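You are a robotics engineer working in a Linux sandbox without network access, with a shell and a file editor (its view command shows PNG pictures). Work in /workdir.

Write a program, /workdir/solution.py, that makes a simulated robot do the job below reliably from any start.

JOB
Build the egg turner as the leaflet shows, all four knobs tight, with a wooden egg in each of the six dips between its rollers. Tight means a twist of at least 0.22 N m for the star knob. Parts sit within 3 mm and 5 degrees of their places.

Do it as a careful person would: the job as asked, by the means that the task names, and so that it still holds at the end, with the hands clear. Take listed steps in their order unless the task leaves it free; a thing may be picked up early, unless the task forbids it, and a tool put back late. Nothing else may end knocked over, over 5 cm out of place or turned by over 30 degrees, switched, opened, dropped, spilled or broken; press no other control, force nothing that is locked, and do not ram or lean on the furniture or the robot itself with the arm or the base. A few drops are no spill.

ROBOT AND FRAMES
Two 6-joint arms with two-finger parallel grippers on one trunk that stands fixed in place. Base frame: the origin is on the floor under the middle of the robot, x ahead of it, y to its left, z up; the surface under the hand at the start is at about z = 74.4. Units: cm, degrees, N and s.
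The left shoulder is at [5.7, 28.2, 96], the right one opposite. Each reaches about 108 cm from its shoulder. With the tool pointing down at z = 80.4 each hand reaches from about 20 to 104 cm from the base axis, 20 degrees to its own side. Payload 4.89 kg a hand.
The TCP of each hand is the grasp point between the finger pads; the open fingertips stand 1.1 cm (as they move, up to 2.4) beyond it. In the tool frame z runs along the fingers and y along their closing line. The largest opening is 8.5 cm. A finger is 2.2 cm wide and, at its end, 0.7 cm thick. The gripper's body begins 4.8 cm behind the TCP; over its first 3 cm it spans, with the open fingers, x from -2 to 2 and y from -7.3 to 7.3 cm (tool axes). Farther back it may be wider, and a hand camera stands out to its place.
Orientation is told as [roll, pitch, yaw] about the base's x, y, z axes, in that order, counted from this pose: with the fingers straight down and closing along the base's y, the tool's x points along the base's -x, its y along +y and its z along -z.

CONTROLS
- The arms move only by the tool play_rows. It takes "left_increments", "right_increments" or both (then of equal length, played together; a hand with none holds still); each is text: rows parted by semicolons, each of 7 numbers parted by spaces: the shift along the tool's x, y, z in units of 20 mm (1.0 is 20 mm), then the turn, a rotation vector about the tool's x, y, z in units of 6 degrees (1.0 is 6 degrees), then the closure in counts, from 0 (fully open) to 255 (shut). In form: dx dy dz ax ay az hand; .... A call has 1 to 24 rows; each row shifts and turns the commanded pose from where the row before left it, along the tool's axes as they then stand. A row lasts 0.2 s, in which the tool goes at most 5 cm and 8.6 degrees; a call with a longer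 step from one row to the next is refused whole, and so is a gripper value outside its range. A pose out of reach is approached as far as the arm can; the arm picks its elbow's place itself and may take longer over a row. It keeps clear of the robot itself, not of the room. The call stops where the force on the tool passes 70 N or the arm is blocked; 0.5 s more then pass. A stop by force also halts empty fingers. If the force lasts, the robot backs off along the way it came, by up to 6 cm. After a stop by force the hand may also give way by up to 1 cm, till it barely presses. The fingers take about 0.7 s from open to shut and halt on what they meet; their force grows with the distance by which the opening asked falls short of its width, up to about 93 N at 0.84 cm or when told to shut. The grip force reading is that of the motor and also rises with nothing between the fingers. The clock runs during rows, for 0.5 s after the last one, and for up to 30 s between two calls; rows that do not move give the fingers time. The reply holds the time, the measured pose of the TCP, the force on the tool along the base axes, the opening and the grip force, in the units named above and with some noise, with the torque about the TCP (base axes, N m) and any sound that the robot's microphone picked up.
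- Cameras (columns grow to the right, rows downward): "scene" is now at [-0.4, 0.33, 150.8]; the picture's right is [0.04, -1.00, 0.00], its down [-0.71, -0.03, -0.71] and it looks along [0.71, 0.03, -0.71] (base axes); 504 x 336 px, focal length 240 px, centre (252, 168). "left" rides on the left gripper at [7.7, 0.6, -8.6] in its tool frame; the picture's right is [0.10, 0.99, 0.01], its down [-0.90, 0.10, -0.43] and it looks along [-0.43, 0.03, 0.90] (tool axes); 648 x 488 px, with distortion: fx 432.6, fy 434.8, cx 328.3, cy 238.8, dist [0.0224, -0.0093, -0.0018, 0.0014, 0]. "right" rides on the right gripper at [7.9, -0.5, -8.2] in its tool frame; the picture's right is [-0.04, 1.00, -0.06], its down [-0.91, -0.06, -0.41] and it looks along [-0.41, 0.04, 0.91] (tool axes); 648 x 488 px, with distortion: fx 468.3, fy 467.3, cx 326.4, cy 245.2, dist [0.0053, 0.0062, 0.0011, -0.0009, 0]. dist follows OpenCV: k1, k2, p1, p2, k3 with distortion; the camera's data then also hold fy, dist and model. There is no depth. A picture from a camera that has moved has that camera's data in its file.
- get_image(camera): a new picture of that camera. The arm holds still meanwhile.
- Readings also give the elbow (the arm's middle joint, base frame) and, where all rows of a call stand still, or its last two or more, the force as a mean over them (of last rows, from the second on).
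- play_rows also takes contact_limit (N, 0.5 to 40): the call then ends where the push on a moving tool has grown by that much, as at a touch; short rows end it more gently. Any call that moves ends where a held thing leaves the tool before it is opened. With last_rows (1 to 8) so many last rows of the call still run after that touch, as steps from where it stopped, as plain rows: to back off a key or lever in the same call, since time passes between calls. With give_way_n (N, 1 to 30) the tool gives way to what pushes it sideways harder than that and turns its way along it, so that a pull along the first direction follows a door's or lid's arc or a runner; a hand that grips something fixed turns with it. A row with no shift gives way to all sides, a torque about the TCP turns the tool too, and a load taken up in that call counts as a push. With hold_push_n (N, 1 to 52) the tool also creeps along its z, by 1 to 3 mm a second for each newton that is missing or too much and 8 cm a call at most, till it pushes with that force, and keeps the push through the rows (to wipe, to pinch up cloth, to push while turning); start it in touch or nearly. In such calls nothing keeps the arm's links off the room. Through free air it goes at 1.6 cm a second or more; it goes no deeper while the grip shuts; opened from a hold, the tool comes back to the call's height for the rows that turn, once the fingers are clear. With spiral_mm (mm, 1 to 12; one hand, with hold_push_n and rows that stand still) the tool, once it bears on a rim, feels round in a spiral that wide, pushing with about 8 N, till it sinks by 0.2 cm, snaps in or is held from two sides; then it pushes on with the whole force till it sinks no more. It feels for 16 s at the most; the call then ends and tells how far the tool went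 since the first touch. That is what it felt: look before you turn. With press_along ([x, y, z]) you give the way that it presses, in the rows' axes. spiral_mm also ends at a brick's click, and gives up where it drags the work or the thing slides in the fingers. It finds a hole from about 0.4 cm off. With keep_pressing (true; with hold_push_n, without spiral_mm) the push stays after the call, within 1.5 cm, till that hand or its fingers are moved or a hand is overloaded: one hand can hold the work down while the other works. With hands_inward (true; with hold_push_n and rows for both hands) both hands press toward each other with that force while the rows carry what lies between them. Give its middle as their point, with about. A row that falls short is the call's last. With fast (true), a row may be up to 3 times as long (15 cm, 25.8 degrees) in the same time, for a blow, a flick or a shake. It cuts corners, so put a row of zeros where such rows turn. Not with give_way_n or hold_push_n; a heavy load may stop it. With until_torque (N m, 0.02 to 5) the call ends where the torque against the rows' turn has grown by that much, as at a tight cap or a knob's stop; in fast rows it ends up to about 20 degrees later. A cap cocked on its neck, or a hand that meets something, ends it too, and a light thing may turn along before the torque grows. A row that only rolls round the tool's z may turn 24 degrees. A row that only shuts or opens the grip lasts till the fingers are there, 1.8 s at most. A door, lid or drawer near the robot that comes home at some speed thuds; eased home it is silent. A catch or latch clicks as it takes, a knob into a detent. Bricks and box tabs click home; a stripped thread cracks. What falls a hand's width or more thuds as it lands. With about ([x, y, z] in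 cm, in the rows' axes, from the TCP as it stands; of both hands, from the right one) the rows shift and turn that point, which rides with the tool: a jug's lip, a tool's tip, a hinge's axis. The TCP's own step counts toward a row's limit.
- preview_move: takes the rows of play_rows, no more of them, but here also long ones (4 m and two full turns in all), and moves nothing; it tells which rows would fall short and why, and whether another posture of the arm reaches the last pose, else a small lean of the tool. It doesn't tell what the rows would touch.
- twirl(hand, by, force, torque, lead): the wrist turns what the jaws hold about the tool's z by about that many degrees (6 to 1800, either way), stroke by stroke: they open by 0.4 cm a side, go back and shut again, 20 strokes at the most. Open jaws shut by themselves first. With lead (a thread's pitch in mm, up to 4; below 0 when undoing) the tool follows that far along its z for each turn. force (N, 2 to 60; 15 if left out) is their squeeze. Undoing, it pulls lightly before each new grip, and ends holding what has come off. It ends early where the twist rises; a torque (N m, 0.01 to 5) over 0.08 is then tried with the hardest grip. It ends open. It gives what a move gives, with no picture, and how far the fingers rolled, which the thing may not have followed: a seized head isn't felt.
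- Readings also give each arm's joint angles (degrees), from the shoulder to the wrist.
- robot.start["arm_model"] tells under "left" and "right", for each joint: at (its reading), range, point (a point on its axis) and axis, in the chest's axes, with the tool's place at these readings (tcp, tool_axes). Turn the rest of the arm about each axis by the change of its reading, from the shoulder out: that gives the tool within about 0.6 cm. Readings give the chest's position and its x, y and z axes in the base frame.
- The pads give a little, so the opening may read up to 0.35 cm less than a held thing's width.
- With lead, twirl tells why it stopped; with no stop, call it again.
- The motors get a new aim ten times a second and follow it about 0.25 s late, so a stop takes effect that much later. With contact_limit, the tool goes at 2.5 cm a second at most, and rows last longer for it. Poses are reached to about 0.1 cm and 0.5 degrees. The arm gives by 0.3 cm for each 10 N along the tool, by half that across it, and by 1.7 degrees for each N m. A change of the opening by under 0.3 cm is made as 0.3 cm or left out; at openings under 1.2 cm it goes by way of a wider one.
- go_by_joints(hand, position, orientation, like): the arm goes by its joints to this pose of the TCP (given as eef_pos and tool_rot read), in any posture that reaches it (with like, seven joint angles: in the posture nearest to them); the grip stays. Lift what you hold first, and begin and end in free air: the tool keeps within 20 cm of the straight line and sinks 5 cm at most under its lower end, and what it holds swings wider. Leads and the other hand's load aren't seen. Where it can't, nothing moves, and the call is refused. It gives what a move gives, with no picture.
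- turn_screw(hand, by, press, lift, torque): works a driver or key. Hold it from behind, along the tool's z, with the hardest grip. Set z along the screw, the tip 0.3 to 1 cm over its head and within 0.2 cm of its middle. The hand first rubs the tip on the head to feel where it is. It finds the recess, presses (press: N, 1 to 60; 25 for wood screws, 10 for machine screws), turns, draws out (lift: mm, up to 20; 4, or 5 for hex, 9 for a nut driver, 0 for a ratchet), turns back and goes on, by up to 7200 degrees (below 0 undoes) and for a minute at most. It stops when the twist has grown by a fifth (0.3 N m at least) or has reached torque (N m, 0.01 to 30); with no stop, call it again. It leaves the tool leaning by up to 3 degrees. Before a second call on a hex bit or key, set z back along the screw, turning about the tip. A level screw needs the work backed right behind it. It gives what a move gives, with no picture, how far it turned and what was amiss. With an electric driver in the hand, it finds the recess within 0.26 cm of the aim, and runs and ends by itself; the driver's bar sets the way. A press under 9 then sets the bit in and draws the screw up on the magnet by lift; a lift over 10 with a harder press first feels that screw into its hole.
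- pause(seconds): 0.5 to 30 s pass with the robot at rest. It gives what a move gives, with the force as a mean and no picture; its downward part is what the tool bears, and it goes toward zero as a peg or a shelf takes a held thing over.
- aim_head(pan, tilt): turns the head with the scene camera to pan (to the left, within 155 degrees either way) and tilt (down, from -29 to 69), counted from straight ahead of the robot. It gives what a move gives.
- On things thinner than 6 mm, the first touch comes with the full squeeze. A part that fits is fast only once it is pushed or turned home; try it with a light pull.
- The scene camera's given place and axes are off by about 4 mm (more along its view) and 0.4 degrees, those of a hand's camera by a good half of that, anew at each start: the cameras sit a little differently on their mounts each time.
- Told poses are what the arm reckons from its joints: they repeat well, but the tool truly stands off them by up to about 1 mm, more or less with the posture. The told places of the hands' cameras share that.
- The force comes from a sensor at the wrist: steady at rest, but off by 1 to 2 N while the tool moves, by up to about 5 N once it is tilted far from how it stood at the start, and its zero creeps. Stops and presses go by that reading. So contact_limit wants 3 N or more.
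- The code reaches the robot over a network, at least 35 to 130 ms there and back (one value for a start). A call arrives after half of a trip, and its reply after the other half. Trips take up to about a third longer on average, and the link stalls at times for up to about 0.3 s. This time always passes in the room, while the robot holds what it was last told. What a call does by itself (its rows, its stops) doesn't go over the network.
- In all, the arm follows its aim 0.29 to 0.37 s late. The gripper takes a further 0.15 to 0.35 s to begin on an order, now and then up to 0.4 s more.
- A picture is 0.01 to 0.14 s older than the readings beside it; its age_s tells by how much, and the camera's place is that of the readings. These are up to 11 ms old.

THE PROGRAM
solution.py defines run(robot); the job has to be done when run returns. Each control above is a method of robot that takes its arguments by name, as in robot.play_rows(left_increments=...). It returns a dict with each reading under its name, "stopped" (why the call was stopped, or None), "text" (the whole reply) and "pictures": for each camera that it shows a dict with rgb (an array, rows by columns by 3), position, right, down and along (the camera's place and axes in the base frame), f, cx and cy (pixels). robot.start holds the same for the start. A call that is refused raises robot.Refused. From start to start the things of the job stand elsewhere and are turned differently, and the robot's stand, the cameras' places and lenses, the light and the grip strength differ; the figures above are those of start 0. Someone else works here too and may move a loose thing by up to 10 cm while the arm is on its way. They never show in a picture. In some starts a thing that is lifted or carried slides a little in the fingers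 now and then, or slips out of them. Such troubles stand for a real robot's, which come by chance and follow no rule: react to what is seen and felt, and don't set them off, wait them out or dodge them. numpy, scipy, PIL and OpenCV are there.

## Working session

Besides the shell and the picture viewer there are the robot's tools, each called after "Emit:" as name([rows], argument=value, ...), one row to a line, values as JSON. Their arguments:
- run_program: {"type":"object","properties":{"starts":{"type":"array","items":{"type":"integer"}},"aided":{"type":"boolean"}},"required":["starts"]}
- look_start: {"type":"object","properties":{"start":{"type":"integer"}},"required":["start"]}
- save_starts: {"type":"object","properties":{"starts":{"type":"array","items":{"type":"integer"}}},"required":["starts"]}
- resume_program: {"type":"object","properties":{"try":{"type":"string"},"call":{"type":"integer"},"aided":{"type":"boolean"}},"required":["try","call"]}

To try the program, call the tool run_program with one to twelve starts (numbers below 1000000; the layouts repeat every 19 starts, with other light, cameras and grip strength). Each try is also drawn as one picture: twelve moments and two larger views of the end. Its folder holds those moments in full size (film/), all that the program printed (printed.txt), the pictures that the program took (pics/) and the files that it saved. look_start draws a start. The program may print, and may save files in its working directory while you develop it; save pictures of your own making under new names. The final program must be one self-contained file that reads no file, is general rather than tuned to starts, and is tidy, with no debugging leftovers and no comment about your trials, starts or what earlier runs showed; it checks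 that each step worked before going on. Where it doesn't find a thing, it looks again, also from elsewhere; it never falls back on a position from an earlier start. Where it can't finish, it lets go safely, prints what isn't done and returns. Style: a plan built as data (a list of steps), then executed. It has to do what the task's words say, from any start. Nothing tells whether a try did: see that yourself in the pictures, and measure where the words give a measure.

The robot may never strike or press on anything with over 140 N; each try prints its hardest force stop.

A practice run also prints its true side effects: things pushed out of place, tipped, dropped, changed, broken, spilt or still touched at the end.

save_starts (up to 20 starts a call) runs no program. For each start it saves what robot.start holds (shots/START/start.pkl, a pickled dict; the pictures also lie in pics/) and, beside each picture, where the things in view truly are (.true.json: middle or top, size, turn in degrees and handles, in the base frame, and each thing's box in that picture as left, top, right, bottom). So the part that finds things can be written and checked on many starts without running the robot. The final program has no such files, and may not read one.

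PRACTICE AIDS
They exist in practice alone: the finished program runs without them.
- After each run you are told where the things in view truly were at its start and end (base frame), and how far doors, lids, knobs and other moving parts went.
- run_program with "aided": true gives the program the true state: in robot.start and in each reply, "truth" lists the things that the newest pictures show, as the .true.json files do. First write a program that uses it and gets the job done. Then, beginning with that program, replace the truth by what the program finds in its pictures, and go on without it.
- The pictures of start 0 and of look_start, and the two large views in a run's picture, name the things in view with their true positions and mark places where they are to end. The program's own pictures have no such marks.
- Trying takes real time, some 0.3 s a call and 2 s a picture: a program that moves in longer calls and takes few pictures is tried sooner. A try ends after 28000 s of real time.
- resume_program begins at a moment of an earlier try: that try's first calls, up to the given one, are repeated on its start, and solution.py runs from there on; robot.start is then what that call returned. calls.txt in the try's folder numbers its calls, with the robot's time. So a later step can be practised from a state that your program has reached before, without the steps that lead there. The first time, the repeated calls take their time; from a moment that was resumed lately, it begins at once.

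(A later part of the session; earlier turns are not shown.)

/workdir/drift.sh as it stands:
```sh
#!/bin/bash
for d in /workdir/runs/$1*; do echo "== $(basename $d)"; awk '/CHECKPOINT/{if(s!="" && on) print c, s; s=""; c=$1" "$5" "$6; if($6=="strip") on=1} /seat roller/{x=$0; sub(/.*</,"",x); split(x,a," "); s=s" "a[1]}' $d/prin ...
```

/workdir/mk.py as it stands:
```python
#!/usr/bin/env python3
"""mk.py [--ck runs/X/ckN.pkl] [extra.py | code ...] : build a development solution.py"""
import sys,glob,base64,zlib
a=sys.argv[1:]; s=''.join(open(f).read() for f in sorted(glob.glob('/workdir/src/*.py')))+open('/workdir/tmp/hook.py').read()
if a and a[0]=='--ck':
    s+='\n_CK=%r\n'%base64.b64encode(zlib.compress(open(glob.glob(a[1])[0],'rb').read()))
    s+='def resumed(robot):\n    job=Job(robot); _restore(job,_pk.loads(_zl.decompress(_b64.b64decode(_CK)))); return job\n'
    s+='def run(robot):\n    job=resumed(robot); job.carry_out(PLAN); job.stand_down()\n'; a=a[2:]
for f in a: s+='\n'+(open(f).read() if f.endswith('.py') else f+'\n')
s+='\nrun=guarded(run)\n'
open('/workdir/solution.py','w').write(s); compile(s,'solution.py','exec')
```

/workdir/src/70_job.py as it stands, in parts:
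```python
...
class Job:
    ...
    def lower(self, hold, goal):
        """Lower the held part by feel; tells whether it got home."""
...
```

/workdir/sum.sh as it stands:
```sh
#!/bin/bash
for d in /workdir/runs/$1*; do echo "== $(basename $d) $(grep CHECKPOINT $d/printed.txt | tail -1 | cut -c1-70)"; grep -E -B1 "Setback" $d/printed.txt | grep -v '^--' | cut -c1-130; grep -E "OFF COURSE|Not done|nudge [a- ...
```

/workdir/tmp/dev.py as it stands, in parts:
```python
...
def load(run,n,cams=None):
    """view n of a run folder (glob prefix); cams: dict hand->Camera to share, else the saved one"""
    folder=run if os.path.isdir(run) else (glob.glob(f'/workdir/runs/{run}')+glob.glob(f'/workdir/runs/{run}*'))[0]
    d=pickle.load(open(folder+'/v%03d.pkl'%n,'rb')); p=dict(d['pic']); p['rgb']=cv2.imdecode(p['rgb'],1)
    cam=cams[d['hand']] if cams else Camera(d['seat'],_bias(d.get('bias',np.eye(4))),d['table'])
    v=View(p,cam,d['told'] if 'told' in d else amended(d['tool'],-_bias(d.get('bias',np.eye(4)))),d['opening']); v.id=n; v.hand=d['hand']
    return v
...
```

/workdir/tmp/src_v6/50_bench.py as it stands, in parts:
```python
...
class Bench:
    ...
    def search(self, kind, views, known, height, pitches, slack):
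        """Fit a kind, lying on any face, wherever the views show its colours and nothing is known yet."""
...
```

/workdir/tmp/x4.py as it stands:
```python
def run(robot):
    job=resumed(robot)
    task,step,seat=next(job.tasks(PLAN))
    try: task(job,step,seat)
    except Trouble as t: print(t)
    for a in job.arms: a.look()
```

```bash
cd /workdir && cat > tmp/b5.py <<'E'
import glob,re,numpy as np
for r in sorted(glob.glob('runs/03[168]_*')):
    try: L=open(r+'/printed.txt').read().split('\n')
    except: continue
    E={};H={}
    for l in L:
        m=re.search(r'hold egg \[(\S+) (\S+) .*\] (\w+) <\S+ \S+ \S+ \| (\S+) (\S+) (\S+)> \S+ (\S)',l)
        if m: H[m[1],m[2]]='%s%d/%d/%d%s'%(m[3][0],float(m[4]),float(m[5]),float(m[6]),'' if m[7]=='N' else 'H')
        m=re.search(r'seat egg \[(\S+) (\S+)\] \w+ \S+ \d+ <(\S+) (\S+) (\S+) \| (\S+) (\S+) (\S+)>',l)
        if m: E[m[1],m[2]]=(float(m[3]),(float(m[8])+90)%180-90)
    if E: print(r[5:],' '.join('%.1f'%v[1]+('(%s)'%H.get(k) if abs(v[1])>4 else '') for k,v in E.items()))
E
python3 tmp/b5.py; python3 - <<'E'
import json
t=json.load(open('/workdir/shots/0/pics/000_scene.true.json'))
print(t.keys())
for x in t['things']:
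    if 'egg' in str(x).lower(): print(str(x)[:330])
E
```

```text
031_start102 0.1 0.8 -1.3 -1.2 0.3 -1.0
031_start103 -2.9 -0.8 0.7 -1.1 -1.4 0.1
031_start104 -2.1 -0.8 -1.0 -2.8 -1.6 0.7
031_start105 -6.0(l0/0/0) 2.4 -0.1 -6.8(l0/0/0) 5.8(l0/0/0) -0.7
031_start106 -2.2 -0.4 1.5 -3.1 -2.2 2.9
031_start107 -2.5 1.1 -2.2 0.5 0.8 3.5
031_start111 -4.8(l0/0/0) -0.5 -0.1 -4.4(l0/0/0) -3.1 3.6
031_start112 -4.9(l0/0/0) 0.2 3.0 -7.5(l0/0/0) 1.0 1.8
031_start95 -1.9 -5.0(l0/0/0) 0.4 -3.1 -1.3 -3.5
031_start96 1.4 0.5 -5.2(r0/-6/0) 1.6 -1.0 1.6
031_start97 -4.5(l0/0/180) -0.7 0.1 -1.9 -3.7 0.4
036_start114 -0.6 -0.5 0.7 -0.5 2.3 -0.0
036_start116 -2.1 -0.4 2.4 -1.6 -0.6 2.0
036_start120 -2.3 -2.5 3.0 -3.7 0.2 3.5
036_start122 -2.7 0.4 -3.0 -2.3 1.8 1.2
036_start126 -1.2 -0.0 2.6 -2.7 0.6 3.2
036_start132 -4.9(l0/0/0) -1.3 1.9 -6.7(l0/-6/180) -5.9(l0/0/180) 4.3(l0/0/0)
038_start116 -2.5 1.1 -0.1 -0.9 1.7 1.3
038_start117 -1.1 0.1 1.5 0.0 -1.8 1.9
038_start118 -4.1(l0/0/0) 1.5 0.6 -2.5 0.0 0.3
038_start119 -2.2 -3.2 4.5(r0/0/0) -4.2(l0/0/180) 0.8 -1.9
038_start127 -5.6(l0/0/0) 2.2 6.5(r0/0/0) -4.6(l0/0/0) -0.7 0.9
038_start128 -2.5 -0.3 -0.2 -1.8 -3.1 3.1
038_start129 -0.9 -1.3 5.5(r0/-18/0) -1.4 -5.4(l0/0/0) 3.4
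038_start134 -4.4(l0/0/0) -1.2 1.1 -1.2 -1.1 4.1(l0/0/180)
038_start140 3.3 -2.3 1.2 -3.3 2.3 0.6
038_start142 -1.3 -0.4 -0.0 -1.6 0.8 2.6
038_start143 -0.9 -3.8 2.0 -0.2 -0.6 4.5(r0/-6/180)
038_start144 -1.3 -0.3 3.5 -3.6 -2.6 2.0
dict_keys(['time_s', 'things'])
{'name': 'white wooden egg', 'centre': [64.5, 15.0, 76.9], 'size': [3.8, 5.1, 3.8], 'yaw': 110.0, 'tilt': 4, 'foot_top_z': [74.8, 78.9], 'box': [218, 178, 227, 189]}
{'name': 'white wooden egg', 'centre': [64.4, 9.1, 76.9], 'size': [3.8, 5.1, 3.8], 'yaw': 89.0, 'tilt': 4, 'foot_top_z': [74.8, 78.9], 'box': [232, 178, 242, 189]}
{'name': 'white wooden egg', 'centre': [64.3, 3.1, 76.9], 'size': [3.8, 5.1, 3.8], 'yaw': -66.0, 'tilt': 3, 'foot_top_z': [74.8, 78.9], 'box': [247, 179, 257, 190]}
{'name': 'white wooden egg', 'centre': [64.1, -3.0, 76.9], 'size': [3.8, 5.1, 3.8], 'yaw': -96.0, 'tilt': 4, 'foot_top_z': [74.8, 78.9], 'box': [262, 180, 271, 192]}
{'name': 'white wooden egg', 'centre': [64.0, -9.0, 76.9], 'size': [3.8, 5.1, 3.8], 'yaw': 109.0, 'tilt': 4, 'foot_top_z': [74.8, 78.9], 'box': [276, 181, 286, 192]}
{'name': 'white wooden egg', 'centre': [63.8, -15.0, 76.9], 'size': [3.8, 5.1, 3.8], 'yaw': -88.0, 'tilt': 4, 'foot_top_z': [74.8, 78.9], 'box': [292, 181, 301, 193]}
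```

```bash
cd /workdir && ./mk.py --ck runs/038_start129/ck1571.pkl tmp/x4.py
```

```text
(no output)
```

Emit:
resume_program(try="038_start129", call=1571)

```text
start 129: the program ran to its end; ended at 2538 s after 34 calls; force stops 0; side effects: none; picture: runs/039_start129/film.png
truly, at the start (base frame, cm): turner base board middle [94.1, 5.0, 77.4], turned -85.0 degrees; notched rail middle [93.2, 48.2, 75.6], turned -16.0 degrees; blue keeper strip middle [79.4, 41.6, 74.3], turned -13.0 degrees; notched rail middle [82.9, 58.3, 75.6], turned 175.0 degrees; blue keeper strip middle [89.5, 33.2, 74.3], turned -9.0 degrees; red push bar middle [90.5, 24.5, 75.4], turned 1.0 degrees; beech roller middle [93.6, -20.3, 76.5], turned -86.0 degrees; beech roller middle [94.0, -26.4, 76.5], turned -86.0 degrees; beech roller middle [94.4, -32.6, 76.5], turned -86.0 degrees; beech roller middle [94.7, -38.7, 76.5], turned -86.0 degrees; white wooden egg middle [70.7, 24.2, 76.3], turned 120.0 degrees; white wooden egg middle [72.0, 18.4, 76.3], turned 96.0 degrees; white wooden egg middle [73.2, 12.5, 76.3], turned 82.0 degrees; white wooden egg middle [74.5, 6.7, 76.3], turned 102.0 degrees; white wooden egg middle [75.8, 0.9, 76.3], turned 82.0 degrees; white wooden egg middle [71.9, -27.0, 75.7], turned -30.0 degrees
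truly, at the end (base frame, cm): turner base board middle [91.2, 4.9, 77.4], turned -85.0 degrees; notched rail middle [97.8, 5.4, 77.3], turned -85.0 degrees; blue keeper strip middle [97.8, 5.5, 79.5], turned -85.0 degrees; notched rail middle [81.9, 4.1, 77.3], turned 95.0 degrees; blue keeper strip middle [82.0, 4.2, 79.5], turned -85.0 degrees; red push bar middle [100.3, 5.8, 81.4], turned 95.0 degrees; beech roller middle [91.5, -4.1, 78.3], turned -86.0 degrees; beech roller middle [91.3, 1.9, 78.3], turned -85.0 degrees; beech roller middle [90.7, 7.9, 78.3], turned -85.0 degrees; beech roller middle [90.4, 13.9, 78.3], turned -85.0 degrees; white wooden egg middle [70.7, 24.2, 76.3], turned 120.0 degrees; white wooden egg middle [72.0, 18.4, 76.3], turned 96.0 degrees; white wooden egg middle [73.2, 12.5, 76.3], turned 82.0 degrees; white wooden egg middle [74.5, 6.7, 76.3], turned 102.0 degrees; white wooden egg middle [75.8, 0.9, 76.3], turned 82.0 degrees; white wooden egg middle [71.9, -27.0, 75.7], turned -30.0 degrees
```

```bash
cd /workdir; cut -c1-140 runs/039_start129/printed.txt | head -30; ./mk.py; rm -rf tmp/src_v7; cp -r src tmp/src_v7; ./fin.py tmp/clean.py; df -h /workdir | tail -1
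```

```text
c1571 v139 == CHECKPOINT mount bar clock 2495.00 01:06
c1571 v139 hold bar [0 9.40 6.20 0] left <-0.00 0.96 3.88 | -0.00 -30.00 -90.00> 4.99 None
c1574 v140 follow bar 0.88 156 <-0.03 0.06 -0.00 | 0.00 0.00 0.12>
c1577 v141 follow bar 0.87 143 <0.02 0.01 -0.00 | 0.00 0.00 0.02>
c1581 v141 width 1.52 1.56
c1583 v141 pull 0.60 0.85
c1587 v142 in hand 0.95 96 <0.01 0.00 0.01 | 0.00 0.89 0.00>
c1589 v143 in hand 0.87 105 <-0.10 0.00 0.01 | 0.00 0.00 0.00>
c1589 v143 board 0.85 0.76 103 <0.01 0.00 0.00 | 0.00 0.00 0.01>
c1592 v144 in hand 0.85 106 <-0.00 0.00 0.01 | 0.00 0.00 -0.00>
c1595 v144 lowered True 0.15
c1601 v145 board 0.91 0.96 201 <-0.04 -0.01 0.00 | 0.00 0.00 0.00>
c1601 v145    seat roller [-9.30 -1.40] True 0.91 109 <0.19 0.06 -0.01 | 0.00 0.85 0.27>
c1601 v145    seat roller [-3.10 -1.40] True 0.93 104 <0.04 0.05 -0.02 | 0.00 1.46 0.13>
c1601 v145    seat roller [3.10 -1.40] True 0.90 106 <0.15 -0.04 -0.01 | 0.00 0.58 -0.08>
c1601 v145    seat roller [9.30 -1.40] True 0.93 101 <-0.15 -0.05 -0.01 | -0.01 1.39 -0.71>
c1601 v145    seat bar [0 9.40] True 0.98 154 <-0.07 0.11 0.00 | 0.00 0.00 -179.99>
                                                                                                                                            
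unused self in grasp
unused self in let_go
unused self in check_hold
unused self in lower
unused self in start_thread
unused self in turn_knob
1870 lines
/dev/vda        252G   11G   71G  13% /
```

Emit:
run_program(starts=[152,154,155,158,159,160,164,166,167,168,169,170])

```text
start 152: the program ran to its end; ended at 2254 s after 1304 calls; force stops 0; side effects: none; picture: runs/040_start152/film.png
truly, at the start (base frame, cm): turner base board middle [85.4, 1.0, 78.0], turned -97.0 degrees; notched rail middle [83.2, 50.5, 76.1], turned -17.0 degrees; blue keeper strip middle [89.8, 33.1, 74.9], turned 1.0 degrees; notched rail middle [77.3, 38.6, 76.1], turned 16.0 degrees; blue keeper strip middle [83.9, 26.0, 74.9], turned -6.0 degrees; red push bar middle [85.2, 21.0, 76.0], turned -10.0 degrees; beech roller middle [80.7, -21.3, 77.1], turned -73.0 degrees; beech roller middle [82.6, -27.3, 77.1], turned -73.0 degrees; beech roller middle [84.4, -33.2, 77.1], turned -73.0 degrees; beech roller middle [86.2, -39.2, 77.1], turned -73.0 degrees; white wooden egg middle [64.5, 15.0, 76.9], turned 110.0 degrees; white wooden egg middle [64.4, 9.1, 76.9], turned 89.0 degrees; white wooden egg middle [64.3, 3.1, 76.9], turned -66.0 degrees; white wooden egg middle [64.1, -3.0, 76.9], turned -96.0 degrees; white wooden egg middle [64.0, -9.0, 76.9], turned 109.0 degrees; white wooden egg middle [63.8, -15.0, 76.9], turned -88.0 degrees
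truly, at the end (base frame, cm): turner base board middle [81.7, 1.7, 78.0], turned -96.0 degrees; notched rail middle [88.4, 1.0, 77.9], turned -96.0 degrees; blue keeper strip middle [72.4, 2.8, 80.2], turned -96.0 degrees; notched rail middle [72.3, 2.7, 77.9], turned -96.0 degrees; blue keeper strip middle [88.4, 1.1, 80.2], turned -96.0 degrees; red push bar middle [90.7, 0.7, 82.0], turned 84.0 degrees; beech roller middle [82.5, 10.8, 78.9], turned -96.0 degrees; beech roller middle [81.8, 4.8, 78.9], turned -96.0 degrees; beech roller middle [81.2, -1.2, 78.9], turned -96.0 degrees; beech roller middle [80.4, -7.2, 78.9], turned -96.0 degrees; white wooden egg middle [78.1, 8.2, 80.7], turned -94.0 degrees; white wooden egg middle [83.4, -4.5, 80.7], turned -95.0 degrees; white wooden egg middle [84.0, 1.5, 80.7], turned -97.0 degrees; white wooden egg middle [77.4, 2.2, 80.7], turned -96.0 degrees; white wooden egg middle [76.7, -3.8, 80.7], turned -94.0 degrees; white wooden egg middle [84.7, 7.5, 80.7], turned -95.0 degrees

start 154: the program ran to its end; ended at 2614 s after 1500 calls; force stops 0; side effects: none; picture: runs/040_start154/film.png
truly, at the start (base frame, cm): turner base board middle [86.2, 7.9, 77.9], turned 97.0 degrees; notched rail middle [78.5, 57.3, 75.9], turned -2.0 degrees; blue keeper strip middle [86.7, 42.5, 74.6], turned 7.0 degrees; notched rail middle [77.8, 47.0, 75.9], turned 9.0 degrees; blue keeper strip middle [76.5, 34.7, 74.6], turned 5.0 degrees; red push bar middle [84.0, 29.3, 75.7], turned 8.0 degrees; beech roller middle [89.9, -17.9, 76.9], turned -74.0 degrees; beech roller middle [91.7, -24.4, 76.9], turned -75.0 degrees; beech roller middle [93.5, -30.8, 76.9], turned -74.0 degrees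; beech roller middle [95.3, -37.3, 76.9], turned -74.0 degrees; white wooden egg middle [68.5, -18.2, 76.0], turned -77.0 degrees; white wooden egg middle [67.9, 15.9, 76.6], turned -100.0 degrees; white wooden egg middle [67.4, 9.3, 76.6], turned -74.0 degrees; white wooden egg middle [67.4, 2.9, 76.6], turned 91.0 degrees; white wooden egg middle [67.5, -3.6, 76.6], turned 91.0 degrees; white wooden egg middle [67.6, -10.1, 76.6], turned -66.0 degrees
truly, at the end (base frame, cm): turner base board middle [85.2, 7.9, 77.9], turned 97.0 degrees; notched rail middle [95.2, 9.1, 77.8], turned -83.0 degrees; blue keeper strip middle [95.2, 9.2, 80.2], turned -83.0 degrees; notched rail middle [77.9, 7.1, 77.8], turned -83.0 degrees; blue keeper strip middle [78.0, 7.1, 80.2], turned -83.0 degrees; red push bar middle [75.3, 6.8, 82.2], turned -83.0 degrees; beech roller middle [84.3, 17.7, 78.9], turned 97.0 degrees; beech roller middle [85.0, 11.1, 78.9], turned 97.0 degrees; beech roller middle [86.6, -1.8, 78.9], turned 97.0 degrees; beech roller middle [85.7, 4.7, 78.9], turned 97.0 degrees; white wooden egg middle [89.1, 14.9, 80.6], turned 100.0 degrees; white wooden egg middle [83.5, 1.2, 80.7], turned 91.0 degrees; white wooden egg middle [82.8, 7.6, 80.8], turned 99.0 degrees; white wooden egg middle [82.0, 14.1, 80.7], turned 100.0 degrees; white wooden egg middle [90.0, 8.4, 80.7], turned 99.0 degrees; white wooden egg middle [90.6, 2.0, 80.7], turned 90.0 degrees

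start 155: the program ran to its end; ended at 2536 s after 1526 calls; force stops 0; side effects: none; picture: runs/040_start155/film.png
truly, at the start (base frame, cm): turner base board middle [85.2, 6.9, 77.6], turned 97.0 degrees; notched rail middle [90.6, 48.6, 75.5], turned 174.0 degrees; blue keeper strip middle [84.1, 40.4, 74.2], turned 6.0 degrees; notched rail middle [83.8, 58.9, 75.5], turned 179.0 degrees; blue keeper strip middle [80.1, 35.8, 74.2], turned 7.0 degrees; red push bar middle [85.0, 27.3, 75.3], turned 5.0 degrees; beech roller middle [89.1, -17.9, 76.6], turned -102.0 degrees; beech roller middle [87.7, -24.7, 76.6], turned -102.0 degrees; beech roller middle [86.3, -31.4, 76.6], turned -102.0 degrees; beech roller middle [84.9, -38.2, 76.6], turned -102.0 degrees; white wooden egg middle [65.5, 26.2, 76.3], turned -64.0 degrees; white wooden egg middle [65.8, 19.4, 76.3], turned 86.0 degrees; white wooden egg middle [66.1, 12.7, 76.3], turned -96.0 degrees; white wooden egg middle [66.3, 6.1, 76.3], turned 107.0 degrees; white wooden egg middle [66.6, -0.6, 76.3], turned -84.0 degrees; white wooden egg middle [66.2, -7.4, 76.3], turned 112.0 degrees
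truly, at the end (base frame, cm): turner base board middle [84.7, 6.9, 77.6], turned 97.0 degrees; notched rail middle [77.2, 6.1, 77.5], turned 97.0 degrees; blue keeper strip middle [95.1, 8.2, 80.0], turned -83.0 degrees; notched rail middle [95.1, 8.1, 77.5], turned 97.0 degrees; blue keeper strip middle [77.3, 6.1, 80.0], turned -84.0 degrees; red push bar middle [74.5, 5.7, 82.1], turned 97.0 degrees; beech roller middle [86.0, -3.1, 78.6], turned 97.0 degrees; beech roller middle [85.3, 3.6, 78.6], turned 96.0 degrees; beech roller middle [84.6, 10.2, 78.6], turned 97.0 degrees; beech roller middle [83.7, 16.9, 78.6], turned 97.0 degrees; white wooden egg middle [81.4, 13.3, 80.5], turned 93.0 degrees; white wooden egg middle [89.8, 7.4, 80.5], turned 100.0 degrees; white wooden egg middle [90.2, 0.8, 80.5], turned 101.0 degrees; white wooden egg middle [88.9, 14.2, 80.4], turned 94.0 degrees; white wooden egg middle [82.9, -0.1, 80.5], turned 104.0 degrees; white wooden egg middle [82.3, 6.6, 80.6], turned 98.0 degrees

start 158: the program ran to its end; ended at 2139 s after 1239 calls; force stops 0; side effects: none; picture: runs/040_start158/film.png
truly, at the start (base frame, cm): turner base board middle [86.2, 2.7, 77.7], turned -93.0 degrees; notched rail middle [79.7, 51.0, 75.7], turned -150.0 degrees; blue keeper strip middle [74.6, 33.9, 74.4], turned 9.0 degrees; notched rail middle [78.5, 38.3, 75.7], turned 8.0 degrees; blue keeper strip middle [77.1, 28.0, 74.4], turned 0.0 degrees; red push bar middle [86.2, 23.8, 75.5], turned 2.0 degrees; beech roller middle [87.2, -25.5, 76.7], turned -58.0 degrees; beech roller middle [90.8, -31.2, 76.7], turned -58.0 degrees; beech roller middle [94.3, -36.9, 76.7], turned -58.0 degrees; beech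 roller middle [97.9, -42.6, 76.7], turned -58.0 degrees; white wooden egg middle [68.9, 19.1, 76.5], turned 113.0 degrees; white wooden egg middle [68.3, 12.6, 76.5], turned -119.0 degrees; white wooden egg middle [67.6, 6.2, 76.5], turned -96.0 degrees; white wooden egg middle [66.9, -0.3, 76.5], turned 84.0 degrees; white wooden egg middle [66.3, -6.8, 76.5], turned 90.0 degrees; white wooden egg middle [65.6, -13.3, 76.5], turned 84.0 degrees
truly, at the end (base frame, cm): turner base board middle [84.7, 2.8, 77.7], turned -94.0 degrees; notched rail middle [74.5, 3.6, 77.6], turned 86.0 degrees; blue keeper strip middle [91.9, 2.3, 80.1], turned -94.0 degrees; notched rail middle [92.0, 2.5, 77.6], turned -94.0 degrees; blue keeper strip middle [74.6, 3.6, 80.1], turned -94.0 degrees; red push bar middle [94.6, 2.2, 82.1], turned 86.0 degrees; beech roller middle [85.2, 12.7, 78.8], turned -93.0 degrees; beech roller middle [84.7, 6.3, 78.8], turned -94.0 degrees; beech roller middle [84.3, -0.3, 78.8], turned -94.0 degrees; beech roller middle [83.8, -6.8, 78.8], turned -94.0 degrees; white wooden egg middle [87.7, 9.3, 80.7], turned -90.0 degrees; white wooden egg middle [87.3, 2.8, 80.6], turned -94.0 degrees; white wooden egg middle [86.8, -3.8, 80.7], turned -94.0 degrees; white wooden egg middle [80.5, 9.8, 80.7], turned -93.0 degrees; white wooden egg middle [79.5, -3.3, 80.6], turned -90.0 degrees; white wooden egg middle [80.1, 3.2, 80.6], turned -93.0 degrees

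start 159: the program ran to its end; ended at 2649 s after 1645 calls; force stops 0; side effects: none; picture: runs/040_start159/film.png
truly, at the start (base frame, cm): turner base board middle [84.5, 3.0, 76.9], turned 87.0 degrees; notched rail middle [88.4, 52.5, 75.1], turned -39.0 degrees; blue keeper strip middle [77.0, 34.7, 73.9], turned 7.0 degrees; notched rail middle [79.2, 41.9, 75.1], turned -2.0 degrees; blue keeper strip middle [79.4, 28.3, 73.9], turned 6.0 degrees; red push bar middle [87.3, 24.0, 74.9], turned -2.0 degrees; beech roller middle [80.1, -20.3, 76.0], turned -84.0 degrees; beech roller middle [80.8, -26.3, 76.0], turned -84.0 degrees; beech roller middle [81.4, -32.4, 76.0], turned -84.0 degrees; beech roller middle [82.0, -38.4, 76.0], turned -84.0 degrees; white wooden egg middle [64.7, 20.1, 75.8], turned -92.0 degrees; white wooden egg middle [65.3, 14.2, 75.8], turned -101.0 degrees; white wooden egg middle [66.0, 8.3, 75.8], turned -77.0 degrees; white wooden egg middle [66.6, 2.5, 75.8], turned -61.0 degrees; white wooden egg middle [67.3, -3.4, 75.8], turned 109.0 degrees; white wooden egg middle [67.9, -9.2, 75.8], turned 96.0 degrees
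truly, at the end (base frame, cm): turner base board middle [83.5, 3.2, 76.9], turned 88.0 degrees; notched rail middle [92.7, 2.9, 76.8], turned -92.0 degrees; blue keeper strip middle [77.0, 3.5, 79.0], turned -92.0 degrees; notched rail middle [76.9, 3.4, 76.8], turned -92.0 degrees; blue keeper strip middle [92.8, 2.8, 79.0], turned 88.0 degrees; red push bar middle [74.5, 3.4, 80.8], turned 88.0 degrees; beech roller middle [83.5, -5.6, 77.8], turned 88.0 degrees; beech roller middle [83.8, 0.2, 77.8], turned 88.0 degrees; beech roller middle [84.0, 12.0, 77.8], turned 88.0 degrees; beech roller middle [83.8, 6.1, 77.8], turned 88.0 degrees; white wooden egg middle [81.2, 3.3, 79.6], turned 87.0 degrees; white wooden egg middle [81.2, -2.7, 79.6], turned 90.0 degrees; white wooden egg middle [87.7, 3.1, 79.6], turned 85.0 degrees; white wooden egg middle [81.5, 9.1, 79.5], turned 88.0 degrees; white wooden egg middle [87.7, -2.8, 79.5], turned 89.0 degrees; white wooden egg middle [88.0, 8.9, 79.5], turned 93.0 degrees

start 160: the program ran to its end; ended at 1953 s after 1139 calls; force stops 0; side effects: none; picture: runs/040_start160/film.png
truly, at the start (base frame, cm): turner base board middle [84.7, 9.3, 77.9], turned -92.0 degrees; notched rail middle [82.2, 59.0, 75.9], turned 156.0 degrees; blue keeper strip middle [80.1, 40.2, 74.6], turned 9.0 degrees; notched rail middle [85.7, 48.7, 75.9], turned 172.0 degrees; blue keeper strip middle [81.3, 34.5, 74.6], turned 3.0 degrees; red push bar middle [79.7, 29.7, 75.7], turned 5.0 degrees; beech roller middle [85.7, -16.9, 76.9], turned -89.0 degrees; beech roller middle [85.8, -23.6, 76.9], turned -89.0 degrees; beech roller middle [85.9, -30.2, 76.9], turned -89.0 degrees; beech roller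 middle [86.0, -36.8, 76.9], turned -89.0 degrees; white wooden egg middle [63.4, -24.6, 76.1], turned 12.0 degrees; white wooden egg middle [66.4, 16.6, 76.7], turned 87.0 degrees; white wooden egg middle [66.1, 10.1, 76.7], turned 116.0 degrees; white wooden egg middle [65.8, 3.8, 76.7], turned 100.0 degrees; white wooden egg middle [65.4, -2.6, 76.7], turned -73.0 degrees; white wooden egg middle [65.1, -9.1, 76.7], turned 87.0 degrees
truly, at the end (base frame, cm): turner base board middle [82.3, 9.7, 77.9], turned -92.0 degrees; notched rail middle [89.4, 9.4, 77.8], turned 88.0 degrees; blue keeper strip middle [72.3, 10.2, 80.2], turned -92.0 degrees; notched rail middle [72.1, 10.1, 77.8], turned 88.0 degrees; blue keeper strip middle [89.4, 9.4, 80.2], turned -92.0 degrees; red push bar middle [91.9, 9.3, 82.2], turned 88.0 degrees; beech roller middle [81.7, 0.0, 78.9], turned -92.0 degrees; beech roller middle [81.9, 6.4, 78.9], turned -92.0 degrees; beech roller middle [82.2, 12.9, 78.9], turned -93.0 degrees; beech roller middle [82.4, 19.4, 78.9], turned -93.0 degrees; white wooden egg middle [85.0, 16.0, 80.7], turned -94.0 degrees; white wooden egg middle [77.3, 3.4, 80.8], turned -92.0 degrees; white wooden egg middle [77.8, 16.3, 80.6], turned -96.0 degrees; white wooden egg middle [77.6, 9.9, 80.7], turned -96.0 degrees; white wooden egg middle [84.7, 9.6, 80.8], turned -92.0 degrees; white wooden egg middle [84.4, 3.1, 80.8], turned -93.0 degrees

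start 164: the program ran to its end; ended at 2358 s after 1437 calls; force stops 0; side effects: none; picture: runs/040_start164/film.png
truly, at the start (base frame, cm): turner base board middle [92.4, 1.3, 76.7], turned -88.0 degrees; notched rail middle [84.5, 49.7, 74.8], turned 177.0 degrees; blue keeper strip middle [89.8, 33.7, 73.6], turned 5.0 degrees; notched rail middle [85.1, 41.4, 74.8], turned 11.0 degrees; blue keeper strip middle [91.2, 28.6, 73.6], turned 3.0 degrees; red push bar middle [92.1, 20.5, 74.7], turned 9.0 degrees; beech roller middle [90.4, -25.1, 75.8], turned -105.0 degrees; beech roller middle [88.8, -31.0, 75.8], turned -105.0 degrees; beech roller middle [87.3, -37.0, 75.8], turned -105.0 degrees; beech roller middle [85.7, -42.9, 75.8], turned -105.0 degrees; white wooden egg middle [72.6, 16.7, 75.5], turned 100.0 degrees; white wooden egg middle [72.2, 10.8, 75.5], turned -105.0 degrees; white wooden egg middle [71.7, 4.9, 75.5], turned 77.0 degrees; white wooden egg middle [71.3, -1.1, 75.5], turned 86.0 degrees; white wooden egg middle [70.9, -7.0, 75.5], turned 78.0 degrees; white wooden egg middle [70.5, -12.9, 75.5], turned 85.0 degrees
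truly, at the end (base frame, cm): turner base board middle [88.2, 1.3, 76.7], turned -88.0 degrees; notched rail middle [94.8, 1.5, 76.6], turned 92.0 degrees; blue keeper strip middle [79.0, 1.0, 78.8], turned -88.0 degrees; notched rail middle [78.8, 0.9, 76.6], turned -88.0 degrees; blue keeper strip middle [94.8, 1.6, 78.8], turned -88.0 degrees; red push bar middle [97.2, 1.5, 80.6], turned 92.0 degrees; beech roller middle [88.4, -7.7, 77.6], turned -88.0 degrees; beech roller middle [88.1, -1.7, 77.6], turned -88.0 degrees; beech roller middle [88.0, 4.2, 77.6], turned -88.0 degrees; beech roller middle [87.8, 10.2, 77.6], turned -88.0 degrees; white wooden egg middle [90.4, 1.3, 79.3], turned -89.0 degrees; white wooden egg middle [90.4, 7.3, 79.3], turned -89.0 degrees; white wooden egg middle [84.0, -4.8, 79.2], turned -92.0 degrees; white wooden egg middle [83.8, 1.2, 79.2], turned -83.0 degrees; white wooden egg middle [90.7, -4.6, 79.3], turned -90.0 degrees; white wooden egg middle [83.7, 7.1, 79.3], turned -85.0 degrees

start 166: the program ran to its end; ended at 2366 s after 1450 calls; force stops 0; side effects: none; picture: runs/040_start166/film.png
truly, at the start (base frame, cm): turner base board middle [81.2, 3.6, 76.7], turned 98.0 degrees; notched rail middle [70.6, 44.7, 74.9], turned 28.0 degrees; blue keeper strip middle [70.6, 37.3, 73.7], turned 15.0 degrees; notched rail middle [70.5, 57.2, 74.9], turned -8.0 degrees; blue keeper strip middle [79.0, 31.4, 73.7], turned 13.0 degrees; red push bar middle [87.3, 28.8, 74.7], turned 7.0 degrees; beech roller middle [90.3, -20.8, 75.8], turned -83.0 degrees; beech roller middle [91.1, -26.7, 75.8], turned -83.0 degrees; beech roller middle [91.8, -32.6, 75.8], turned -83.0 degrees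; beech roller middle [92.6, -38.4, 75.8], turned -83.0 degrees; white wooden egg middle [62.3, 19.2, 75.6], turned 96.0 degrees; white wooden egg middle [62.9, 13.4, 75.6], turned -86.0 degrees; white wooden egg middle [63.5, 7.7, 75.6], turned 96.0 degrees; white wooden egg middle [64.1, 2.0, 75.6], turned 96.0 degrees; white wooden egg middle [64.7, -3.7, 75.6], turned -83.0 degrees; white wooden egg middle [65.3, -9.4, 75.6], turned 100.0 degrees
truly, at the end (base frame, cm): turner base board middle [78.8, 3.5, 76.7], turned 98.0 degrees; notched rail middle [72.5, 2.7, 76.6], turned -82.0 degrees; blue keeper strip middle [72.5, 2.6, 78.7], turned -82.0 degrees; notched rail middle [87.8, 4.7, 76.6], turned -82.0 degrees; blue keeper strip middle [87.7, 4.8, 78.7], turned -82.0 degrees; red push bar middle [70.2, 2.3, 80.5], turned 98.0 degrees; beech roller middle [77.8, 12.2, 77.6], turned 98.0 degrees; beech roller middle [80.1, -5.0, 77.6], turned 98.0 degrees; beech roller middle [79.5, 0.7, 77.6], turned 98.0 degrees; beech roller middle [78.7, 6.4, 77.6], turned 98.0 degrees; white wooden egg middle [82.3, 9.8, 79.0], turned 100.0 degrees; white wooden egg middle [75.8, 8.9, 79.1], turned 95.0 degrees; white wooden egg middle [83.9, -1.6, 79.2], turned 99.0 degrees; white wooden egg middle [83.0, 4.1, 79.3], turned 96.0 degrees; white wooden egg middle [77.4, -2.5, 79.2], turned 102.0 degrees; white wooden egg middle [76.7, 3.2, 79.3], turned 96.0 degrees

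start 167: the program ran to its end; ended at 2305 s after 1389 calls; force stops 0; side effects: none; picture: runs/040_start167/film.png
truly, at the start (base frame, cm): turner base board middle [94.1, 5.0, 77.4], turned -85.0 degrees; notched rail middle [93.2, 48.2, 75.6], turned -16.0 degrees; blue keeper strip middle [79.4, 41.6, 74.3], turned -13.0 degrees; notched rail middle [82.9, 58.3, 75.6], turned 175.0 degrees; blue keeper strip middle [89.5, 33.2, 74.3], turned -9.0 degrees; red push bar middle [90.5, 24.5, 75.4], turned 1.0 degrees; beech roller middle [93.6, -20.3, 76.5], turned -86.0 degrees; beech roller middle [94.0, -26.4, 76.5], turned -86.0 degrees; beech roller middle [94.4, -32.6, 76.5], turned -86.0 degrees; beech roller middle [94.7, -38.7, 76.5], turned -86.0 degrees; white wooden egg middle [70.7, 24.2, 76.3], turned 120.0 degrees; white wooden egg middle [72.0, 18.4, 76.3], turned 96.0 degrees; white wooden egg middle [73.2, 12.5, 76.3], turned 82.0 degrees; white wooden egg middle [74.5, 6.7, 76.3], turned 102.0 degrees; white wooden egg middle [75.8, 0.9, 76.3], turned 82.0 degrees; white wooden egg middle [71.9, -27.0, 75.7], turned -30.0 degrees
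truly, at the end (base frame, cm): turner base board middle [91.3, 5.0, 77.4], turned -85.0 degrees; notched rail middle [97.9, 5.7, 77.3], turned -85.0 degrees; blue keeper strip middle [98.0, 5.6, 79.5], turned -85.0 degrees; notched rail middle [82.0, 4.3, 77.3], turned 95.0 degrees; blue keeper strip middle [82.0, 4.3, 79.5], turned -85.0 degrees; red push bar middle [100.3, 5.8, 81.4], turned 95.0 degrees; beech roller middle [91.9, -3.9, 78.3], turned -85.0 degrees; beech roller middle [91.2, 2.0, 78.3], turned -85.0 degrees; beech roller middle [90.7, 8.1, 78.3], turned -85.0 degrees; beech roller middle [90.1, 14.0, 78.3], turned -85.0 degrees; white wooden egg middle [93.0, 11.3, 80.1], turned -86.0 degrees; white wooden egg middle [86.3, 10.7, 80.1], turned -86.0 degrees; white wooden egg middle [87.5, -1.3, 80.1], turned -88.0 degrees; white wooden egg middle [86.9, 4.7, 80.0], turned -87.0 degrees; white wooden egg middle [94.1, -0.7, 80.1], turned -86.0 degrees; white wooden egg middle [93.5, 5.3, 80.0], turned -87.0 degrees

start 168: the program ran to its end; ended at 2076 s after 1257 calls; force stops 0; side effects: none; picture: runs/040_start168/film.png
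truly, at the start (base frame, cm): turner base board middle [84.5, 5.2, 76.8], turned -93.0 degrees; notched rail middle [88.4, 50.6, 74.9], turned -175.0 degrees; blue keeper strip middle [78.2, 37.4, 73.6], turned 12.0 degrees; notched rail middle [83.2, 44.8, 74.9], turned 1.0 degrees; blue keeper strip middle [79.1, 33.1, 73.6], turned 13.0 degrees; red push bar middle [85.5, 24.7, 74.7], turned 0.0 degrees; beech roller middle [90.9, -19.2, 75.8], turned -92.0 degrees; beech roller middle [90.7, -25.6, 75.8], turned -92.0 degrees; beech roller middle [90.5, -32.0, 75.8], turned -92.0 degrees; beech roller middle [90.4, -38.3, 75.8], turned -92.0 degrees; white wooden egg middle [65.8, 17.8, 75.6], turned -82.0 degrees; white wooden egg middle [66.5, 12.0, 75.6], turned 86.0 degrees; white wooden egg middle [66.6, 5.5, 75.6], turned 94.0 degrees; white wooden egg middle [67.0, -0.6, 75.6], turned 94.0 degrees; white wooden egg middle [67.4, -6.8, 75.6], turned 94.0 degrees; white wooden egg middle [67.8, -12.9, 75.6], turned -63.0 degrees
truly, at the end (base frame, cm): turner base board middle [84.0, 5.4, 76.8], turned -93.0 degrees; notched rail middle [74.3, 5.9, 76.7], turned 87.0 degrees; blue keeper strip middle [74.3, 5.9, 79.0], turned -93.0 degrees; notched rail middle [90.9, 5.0, 76.7], turned -93.0 degrees; blue keeper strip middle [90.9, 5.1, 79.0], turned -93.0 degrees; red push bar middle [93.3, 5.0, 80.9], turned 87.0 degrees; beech roller middle [83.4, -3.9, 77.7], turned -93.0 degrees; beech roller middle [83.7, 2.3, 77.7], turned -93.0 degrees; beech roller middle [84.1, 8.4, 77.7], turned -93.0 degrees; beech roller middle [84.2, 14.7, 77.7], turned -93.0 degrees; white wooden egg middle [79.6, 5.6, 79.5], turned -93.0 degrees; white wooden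 egg middle [79.2, -0.6, 79.5], turned -94.0 degrees; white wooden egg middle [86.4, 5.2, 79.5], turned -91.0 degrees; white wooden egg middle [79.8, 11.8, 79.4], turned -98.0 degrees; white wooden egg middle [86.1, -1.0, 79.5], turned -96.0 degrees; white wooden egg middle [86.8, 11.4, 79.5], turned -97.0 degrees

start 169: the program ran to its end; ended at 2025 s after 1153 calls; force stops 0; side effects: none; picture: runs/040_start169/film.png
truly, at the start (base frame, cm): turner base board middle [84.9, 4.7, 78.3], turned -94.0 degrees; notched rail middle [85.5, 45.8, 76.3], turned 177.0 degrees; blue keeper strip middle [77.6, 42.1, 75.0], turned -5.0 degrees; notched rail middle [91.4, 55.4, 76.3], turned -158.0 degrees; blue keeper strip middle [76.3, 33.1, 75.0], turned -2.0 degrees; red push bar middle [83.1, 26.9, 76.1], turned 3.0 degrees; beech roller middle [82.9, -18.1, 77.3], turned -85.0 degrees; beech roller middle [83.4, -24.8, 77.3], turned -85.0 degrees; beech roller middle [84.0, -31.4, 77.3], turned -85.0 degrees; beech roller middle [84.5, -38.0, 77.3], turned -85.0 degrees; white wooden egg middle [63.0, -17.8, 76.4], turned -148.0 degrees; white wooden egg middle [64.5, 15.7, 77.1], turned -70.0 degrees; white wooden egg middle [64.8, 9.2, 77.1], turned 112.0 degrees; white wooden egg middle [65.2, 2.8, 77.1], turned 93.0 degrees; white wooden egg middle [65.5, -3.7, 77.1], turned -112.0 degrees; white wooden egg middle [65.9, -10.1, 77.1], turned -99.0 degrees
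truly, at the end (base frame, cm): turner base board middle [83.5, 5.0, 78.3], turned -94.0 degrees; notched rail middle [90.7, 4.4, 78.2], turned 86.0 degrees; blue keeper strip middle [90.7, 4.5, 80.6], turned -94.0 degrees; notched rail middle [73.3, 5.7, 78.2], turned 86.0 degrees; blue keeper strip middle [73.4, 5.7, 80.6], turned -94.0 degrees; red push bar middle [93.3, 4.2, 82.6], turned 86.0 degrees; beech roller middle [83.1, 1.7, 79.3], turned -94.0 degrees; beech roller middle [83.5, 8.2, 79.3], turned -94.0 degrees; beech roller middle [84.0, 14.7, 79.3], turned -94.0 degrees; beech roller middle [82.7, -4.8, 79.3], turned -94.0 degrees; white wooden egg middle [86.4, 11.2, 81.1], turned -93.0 degrees; white wooden egg middle [78.9, 5.2, 81.2], turned -96.0 degrees; white wooden egg middle [78.5, -1.2, 81.2], turned -95.0 degrees; white wooden egg middle [79.3, 11.7, 81.1], turned -95.0 degrees; white wooden egg middle [86.0, 4.7, 81.2], turned -94.0 degrees; white wooden egg middle [85.6, -1.7, 81.2], turned -98.0 degrees

start 170: the program ran to its end; ended at 2090 s after 1269 calls; force stops 0; side effects: none; picture: runs/040_start170/film.png
truly, at the start (base frame, cm): turner base board middle [88.9, 4.9, 76.9], turned -85.0 degrees; notched rail middle [80.1, 39.1, 75.1], turned -169.0 degrees; blue keeper strip middle [84.4, 34.2, 73.9], turned 2.0 degrees; notched rail middle [85.9, 23.8, 75.1], turned 180.0 degrees; blue keeper strip middle [81.4, 28.6, 73.9], turned 6.0 degrees; red push bar middle [83.4, 53.3, 74.9], turned -177.0 degrees; beech roller middle [91.6, -22.1, 76.0], turned -95.0 degrees; beech roller middle [91.1, -28.0, 76.0], turned -95.0 degrees; beech roller middle [90.6, -33.9, 76.0], turned -95.0 degrees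; beech roller middle [90.1, -39.8, 76.0], turned -95.0 degrees; white wooden egg middle [71.4, 15.5, 75.8], turned 86.0 degrees; white wooden egg middle [71.0, 9.8, 75.8], turned 86.0 degrees; white wooden egg middle [70.6, 4.0, 75.8], turned 109.0 degrees; white wooden egg middle [70.2, -1.7, 75.8], turned -75.0 degrees; white wooden egg middle [69.8, -7.4, 75.8], turned -95.0 degrees; white wooden egg middle [69.4, -13.1, 75.8], turned -80.0 degrees
truly, at the end (base frame, cm): turner base board middle [86.9, 4.9, 76.9], turned -85.0 degrees; notched rail middle [93.2, 5.4, 76.8], turned 95.0 degrees; blue keeper strip middle [77.9, 4.3, 78.9], turned -85.0 degrees; notched rail middle [77.8, 4.2, 76.8], turned 95.0 degrees; blue keeper strip middle [93.2, 5.5, 78.9], turned -85.0 degrees; red push bar middle [95.5, 5.6, 80.7], turned 95.0 degrees; beech roller middle [87.3, -3.7, 77.8], turned -85.0 degrees; beech roller middle [86.9, 2.0, 77.8], turned -86.0 degrees; beech roller middle [86.5, 7.8, 77.8], turned -85.0 degrees; beech roller middle [85.9, 13.5, 77.8], turned -85.0 degrees; white wooden egg middle [88.7, 10.8, 79.5], turned -85.0 degrees; white wooden egg middle [82.2, 10.3, 79.4], turned -89.0 degrees; white wooden egg middle [82.8, 4.5, 79.4], turned -91.0 degrees; white wooden egg middle [83.2, -1.2, 79.5], turned -85.0 degrees; white wooden egg middle [89.6, -0.6, 79.5], turned -84.0 degrees; white wooden egg middle [89.1, 5.1, 79.4], turned -86.0 degrees
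```

```bash
cd /workdir; ./sum.sh 040 | cut -c1-150; ./drift.sh 040 2>/dev/null | cut -c1-50 | head -0
```

```text
== 040_start152 c1303 v178 == CHECKPOINT stand_down  clock 2249.00 02:20
c1045 v122 follow bar 0.02 155 <0.02 0.17 -0.00 | 0.00 0.00 -0.00>
Setback: the bar is no longer where it was.
c604 v79 nudge roller [-9.30 -1.40 4.70 90] [0.25 0.06 0.00] left 0.48
c619 v82 nudge roller [-3.10 -1.40 4.70 90] [0.23 0.08 -0.01] left 0.52
c634 v85 nudge roller [3.10 -1.40 4.70 90] [0.22 0.03 -0.01] right 0.57
c650 v88 nudge roller [9.30 -1.40 4.70 90] [0.24 0.04 0.00] right 0.47
c822 v100 nudge roller [-9.30 -1.40 4.70 90] [0.34 0.10 0.00] left 0.43
c838 v103 nudge roller [-3.10 -1.40 4.70 90] [0.36 0.08 -0.01] left 0.52
c853 v106 nudge roller [3.10 -1.40 4.70 90] [0.30 0.07 -0.01] right 0.60
c869 v109 nudge roller [9.30 -1.40 4.70 90] [0.34 0.04 0.00] right 0.49
The egg turner is built and loaded.
== 040_start154 c1499 v148 == CHECKPOINT stand_down  clock 2609.30 03:04
c240 v49 nudge roller [-9.30 -1.40 4.70 90] [-0.18 0.08 0.00] right 0.46
c1139 v97 nudge roller [3.10 -1.40 4.70 90] [-0.18 -0.10 -0.02] left 0.38
c1301 v109 nudge roller [-3.10 -1.40 4.70 90] [-0.18 -0.09 -0.02] left 0.52
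The egg turner is built and loaded.
== 040_start155 c1525 v155 == CHECKPOINT stand_down  clock 2531.30 02:35
c722 v90 missed <0.13 -0.07 0.01 | -0.08 0.10 -0.13>
Setback: the knob could not be gripped.
c691 v85 nudge roller [9.30 -1.40 4.70 90] [-0.18 -0.05 -0.03] left 0.22
c1139 v103 OFF COURSE right <0.04 0.01 0.02 | -0.83 -0.10 -1.26> [76.33 [15.65 29.16 -7.39 -12.98]]
The egg turner is built and loaded.
== 040_start158 c1238 v164 == CHECKPOINT stand_down  clock 2134.20 02:26
c91 v21 follow rail 0.14 132 <-0.01 -0.19 -0.00 | 0.00 0.00 -0.36>
Setback: the rail is no longer where it was.
c510 v86 nudge roller [-3.10 -1.40 4.70 90] [0.18 0.05 0.00] left 0.37
c735 v107 nudge roller [-3.10 -1.40 4.70 90] [-0.19 0.07 -0.00] left 0.37
The egg turner is built and loaded.
== 040_start159 c1644 v202 == CHECKPOINT stand_down  clock 2644.10 02:38
c440 v85    seat knob [13.50 -9.70] True 0.99 48 <-0.22 0.49 1.00 | 0.00 0.00 -1.21>
Setback: a part is not in its seat.
c1411 v152 REPLY play_rows stopped in row 6 (left hand): the held thing left the tool; the commanded pose is now the measured one 
Setback: the egg slipped out of the fingers.
c237 v49 nudge roller [3.10 -1.40 4.70 90] [-0.19 -0.06 -0.00] left 0.69
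c979 v123 nudge roller [9.30 -1.40 4.70 90] [-0.17 -0.02 0.01] left 0.62
The egg turner is built and loaded.
== 040_start160 c1138 v142 == CHECKPOINT stand_down  clock 1949.10 02:08
The egg turner is built and loaded.
== 040_start164 c1436 v176 == CHECKPOINT stand_down  clock 2353.00 02:31
c1035 v111 pull 0.60 0.59
Setback: the knob does not go into its seat.
The egg turner is built and loaded.
== 040_start166 c1449 v151 == CHECKPOINT stand_down  clock 2361.70 02:45
c670 v85 nudge roller [9.30 -1.40 4.70 90] [0.18 -0.07 -0.01] left 0.48
c1040 v97 nudge roller [9.30 -1.40 4.70 90] [-0.18 -0.12 -0.01] left 0.41
The egg turner is built and loaded.
== 040_start167 c1388 v148 == CHECKPOINT stand_down  clock 2300.40 02:39
c594 v76 nudge roller [-3.10 -1.40 4.70 90] [0.22 0.09 -0.01] left 0.74
c609 v79 nudge roller [-9.30 -1.40 4.70 90] [0.21 0.08 -0.01] left 0.69
c1033 v100 nudge roller [9.30 -1.40 4.70 90] [-0.24 0.02 0.01] right 0.79
The egg turner is built and loaded.
== 040_start168 c1256 v154 == CHECKPOINT stand_down  clock 2071.60 02:11
c822 v91 nudge roller [-9.30 -1.40 4.70 90] [0.18 -0.02 -0.00] left 0.38
c838 v94 nudge roller [3.10 -1.40 4.70 90] [0.21 -0.02 -0.01] left 0.54
c853 v97 nudge roller [9.30 -1.40 4.70 90] [0.22 -0.05 -0.01] right 0.53
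The egg turner is built and loaded.
== 040_start169 c1152 v139 == CHECKPOINT stand_down  clock 2020.80 02:13
The egg turner is built and loaded.
== 040_start170 c1268 v155 == CHECKPOINT stand_down  clock 2085.50 02:15
c1127 v123 pull 0.60 0.19
Setback: the egg slipped out of the fingers.
The egg turner is built and loaded.
```

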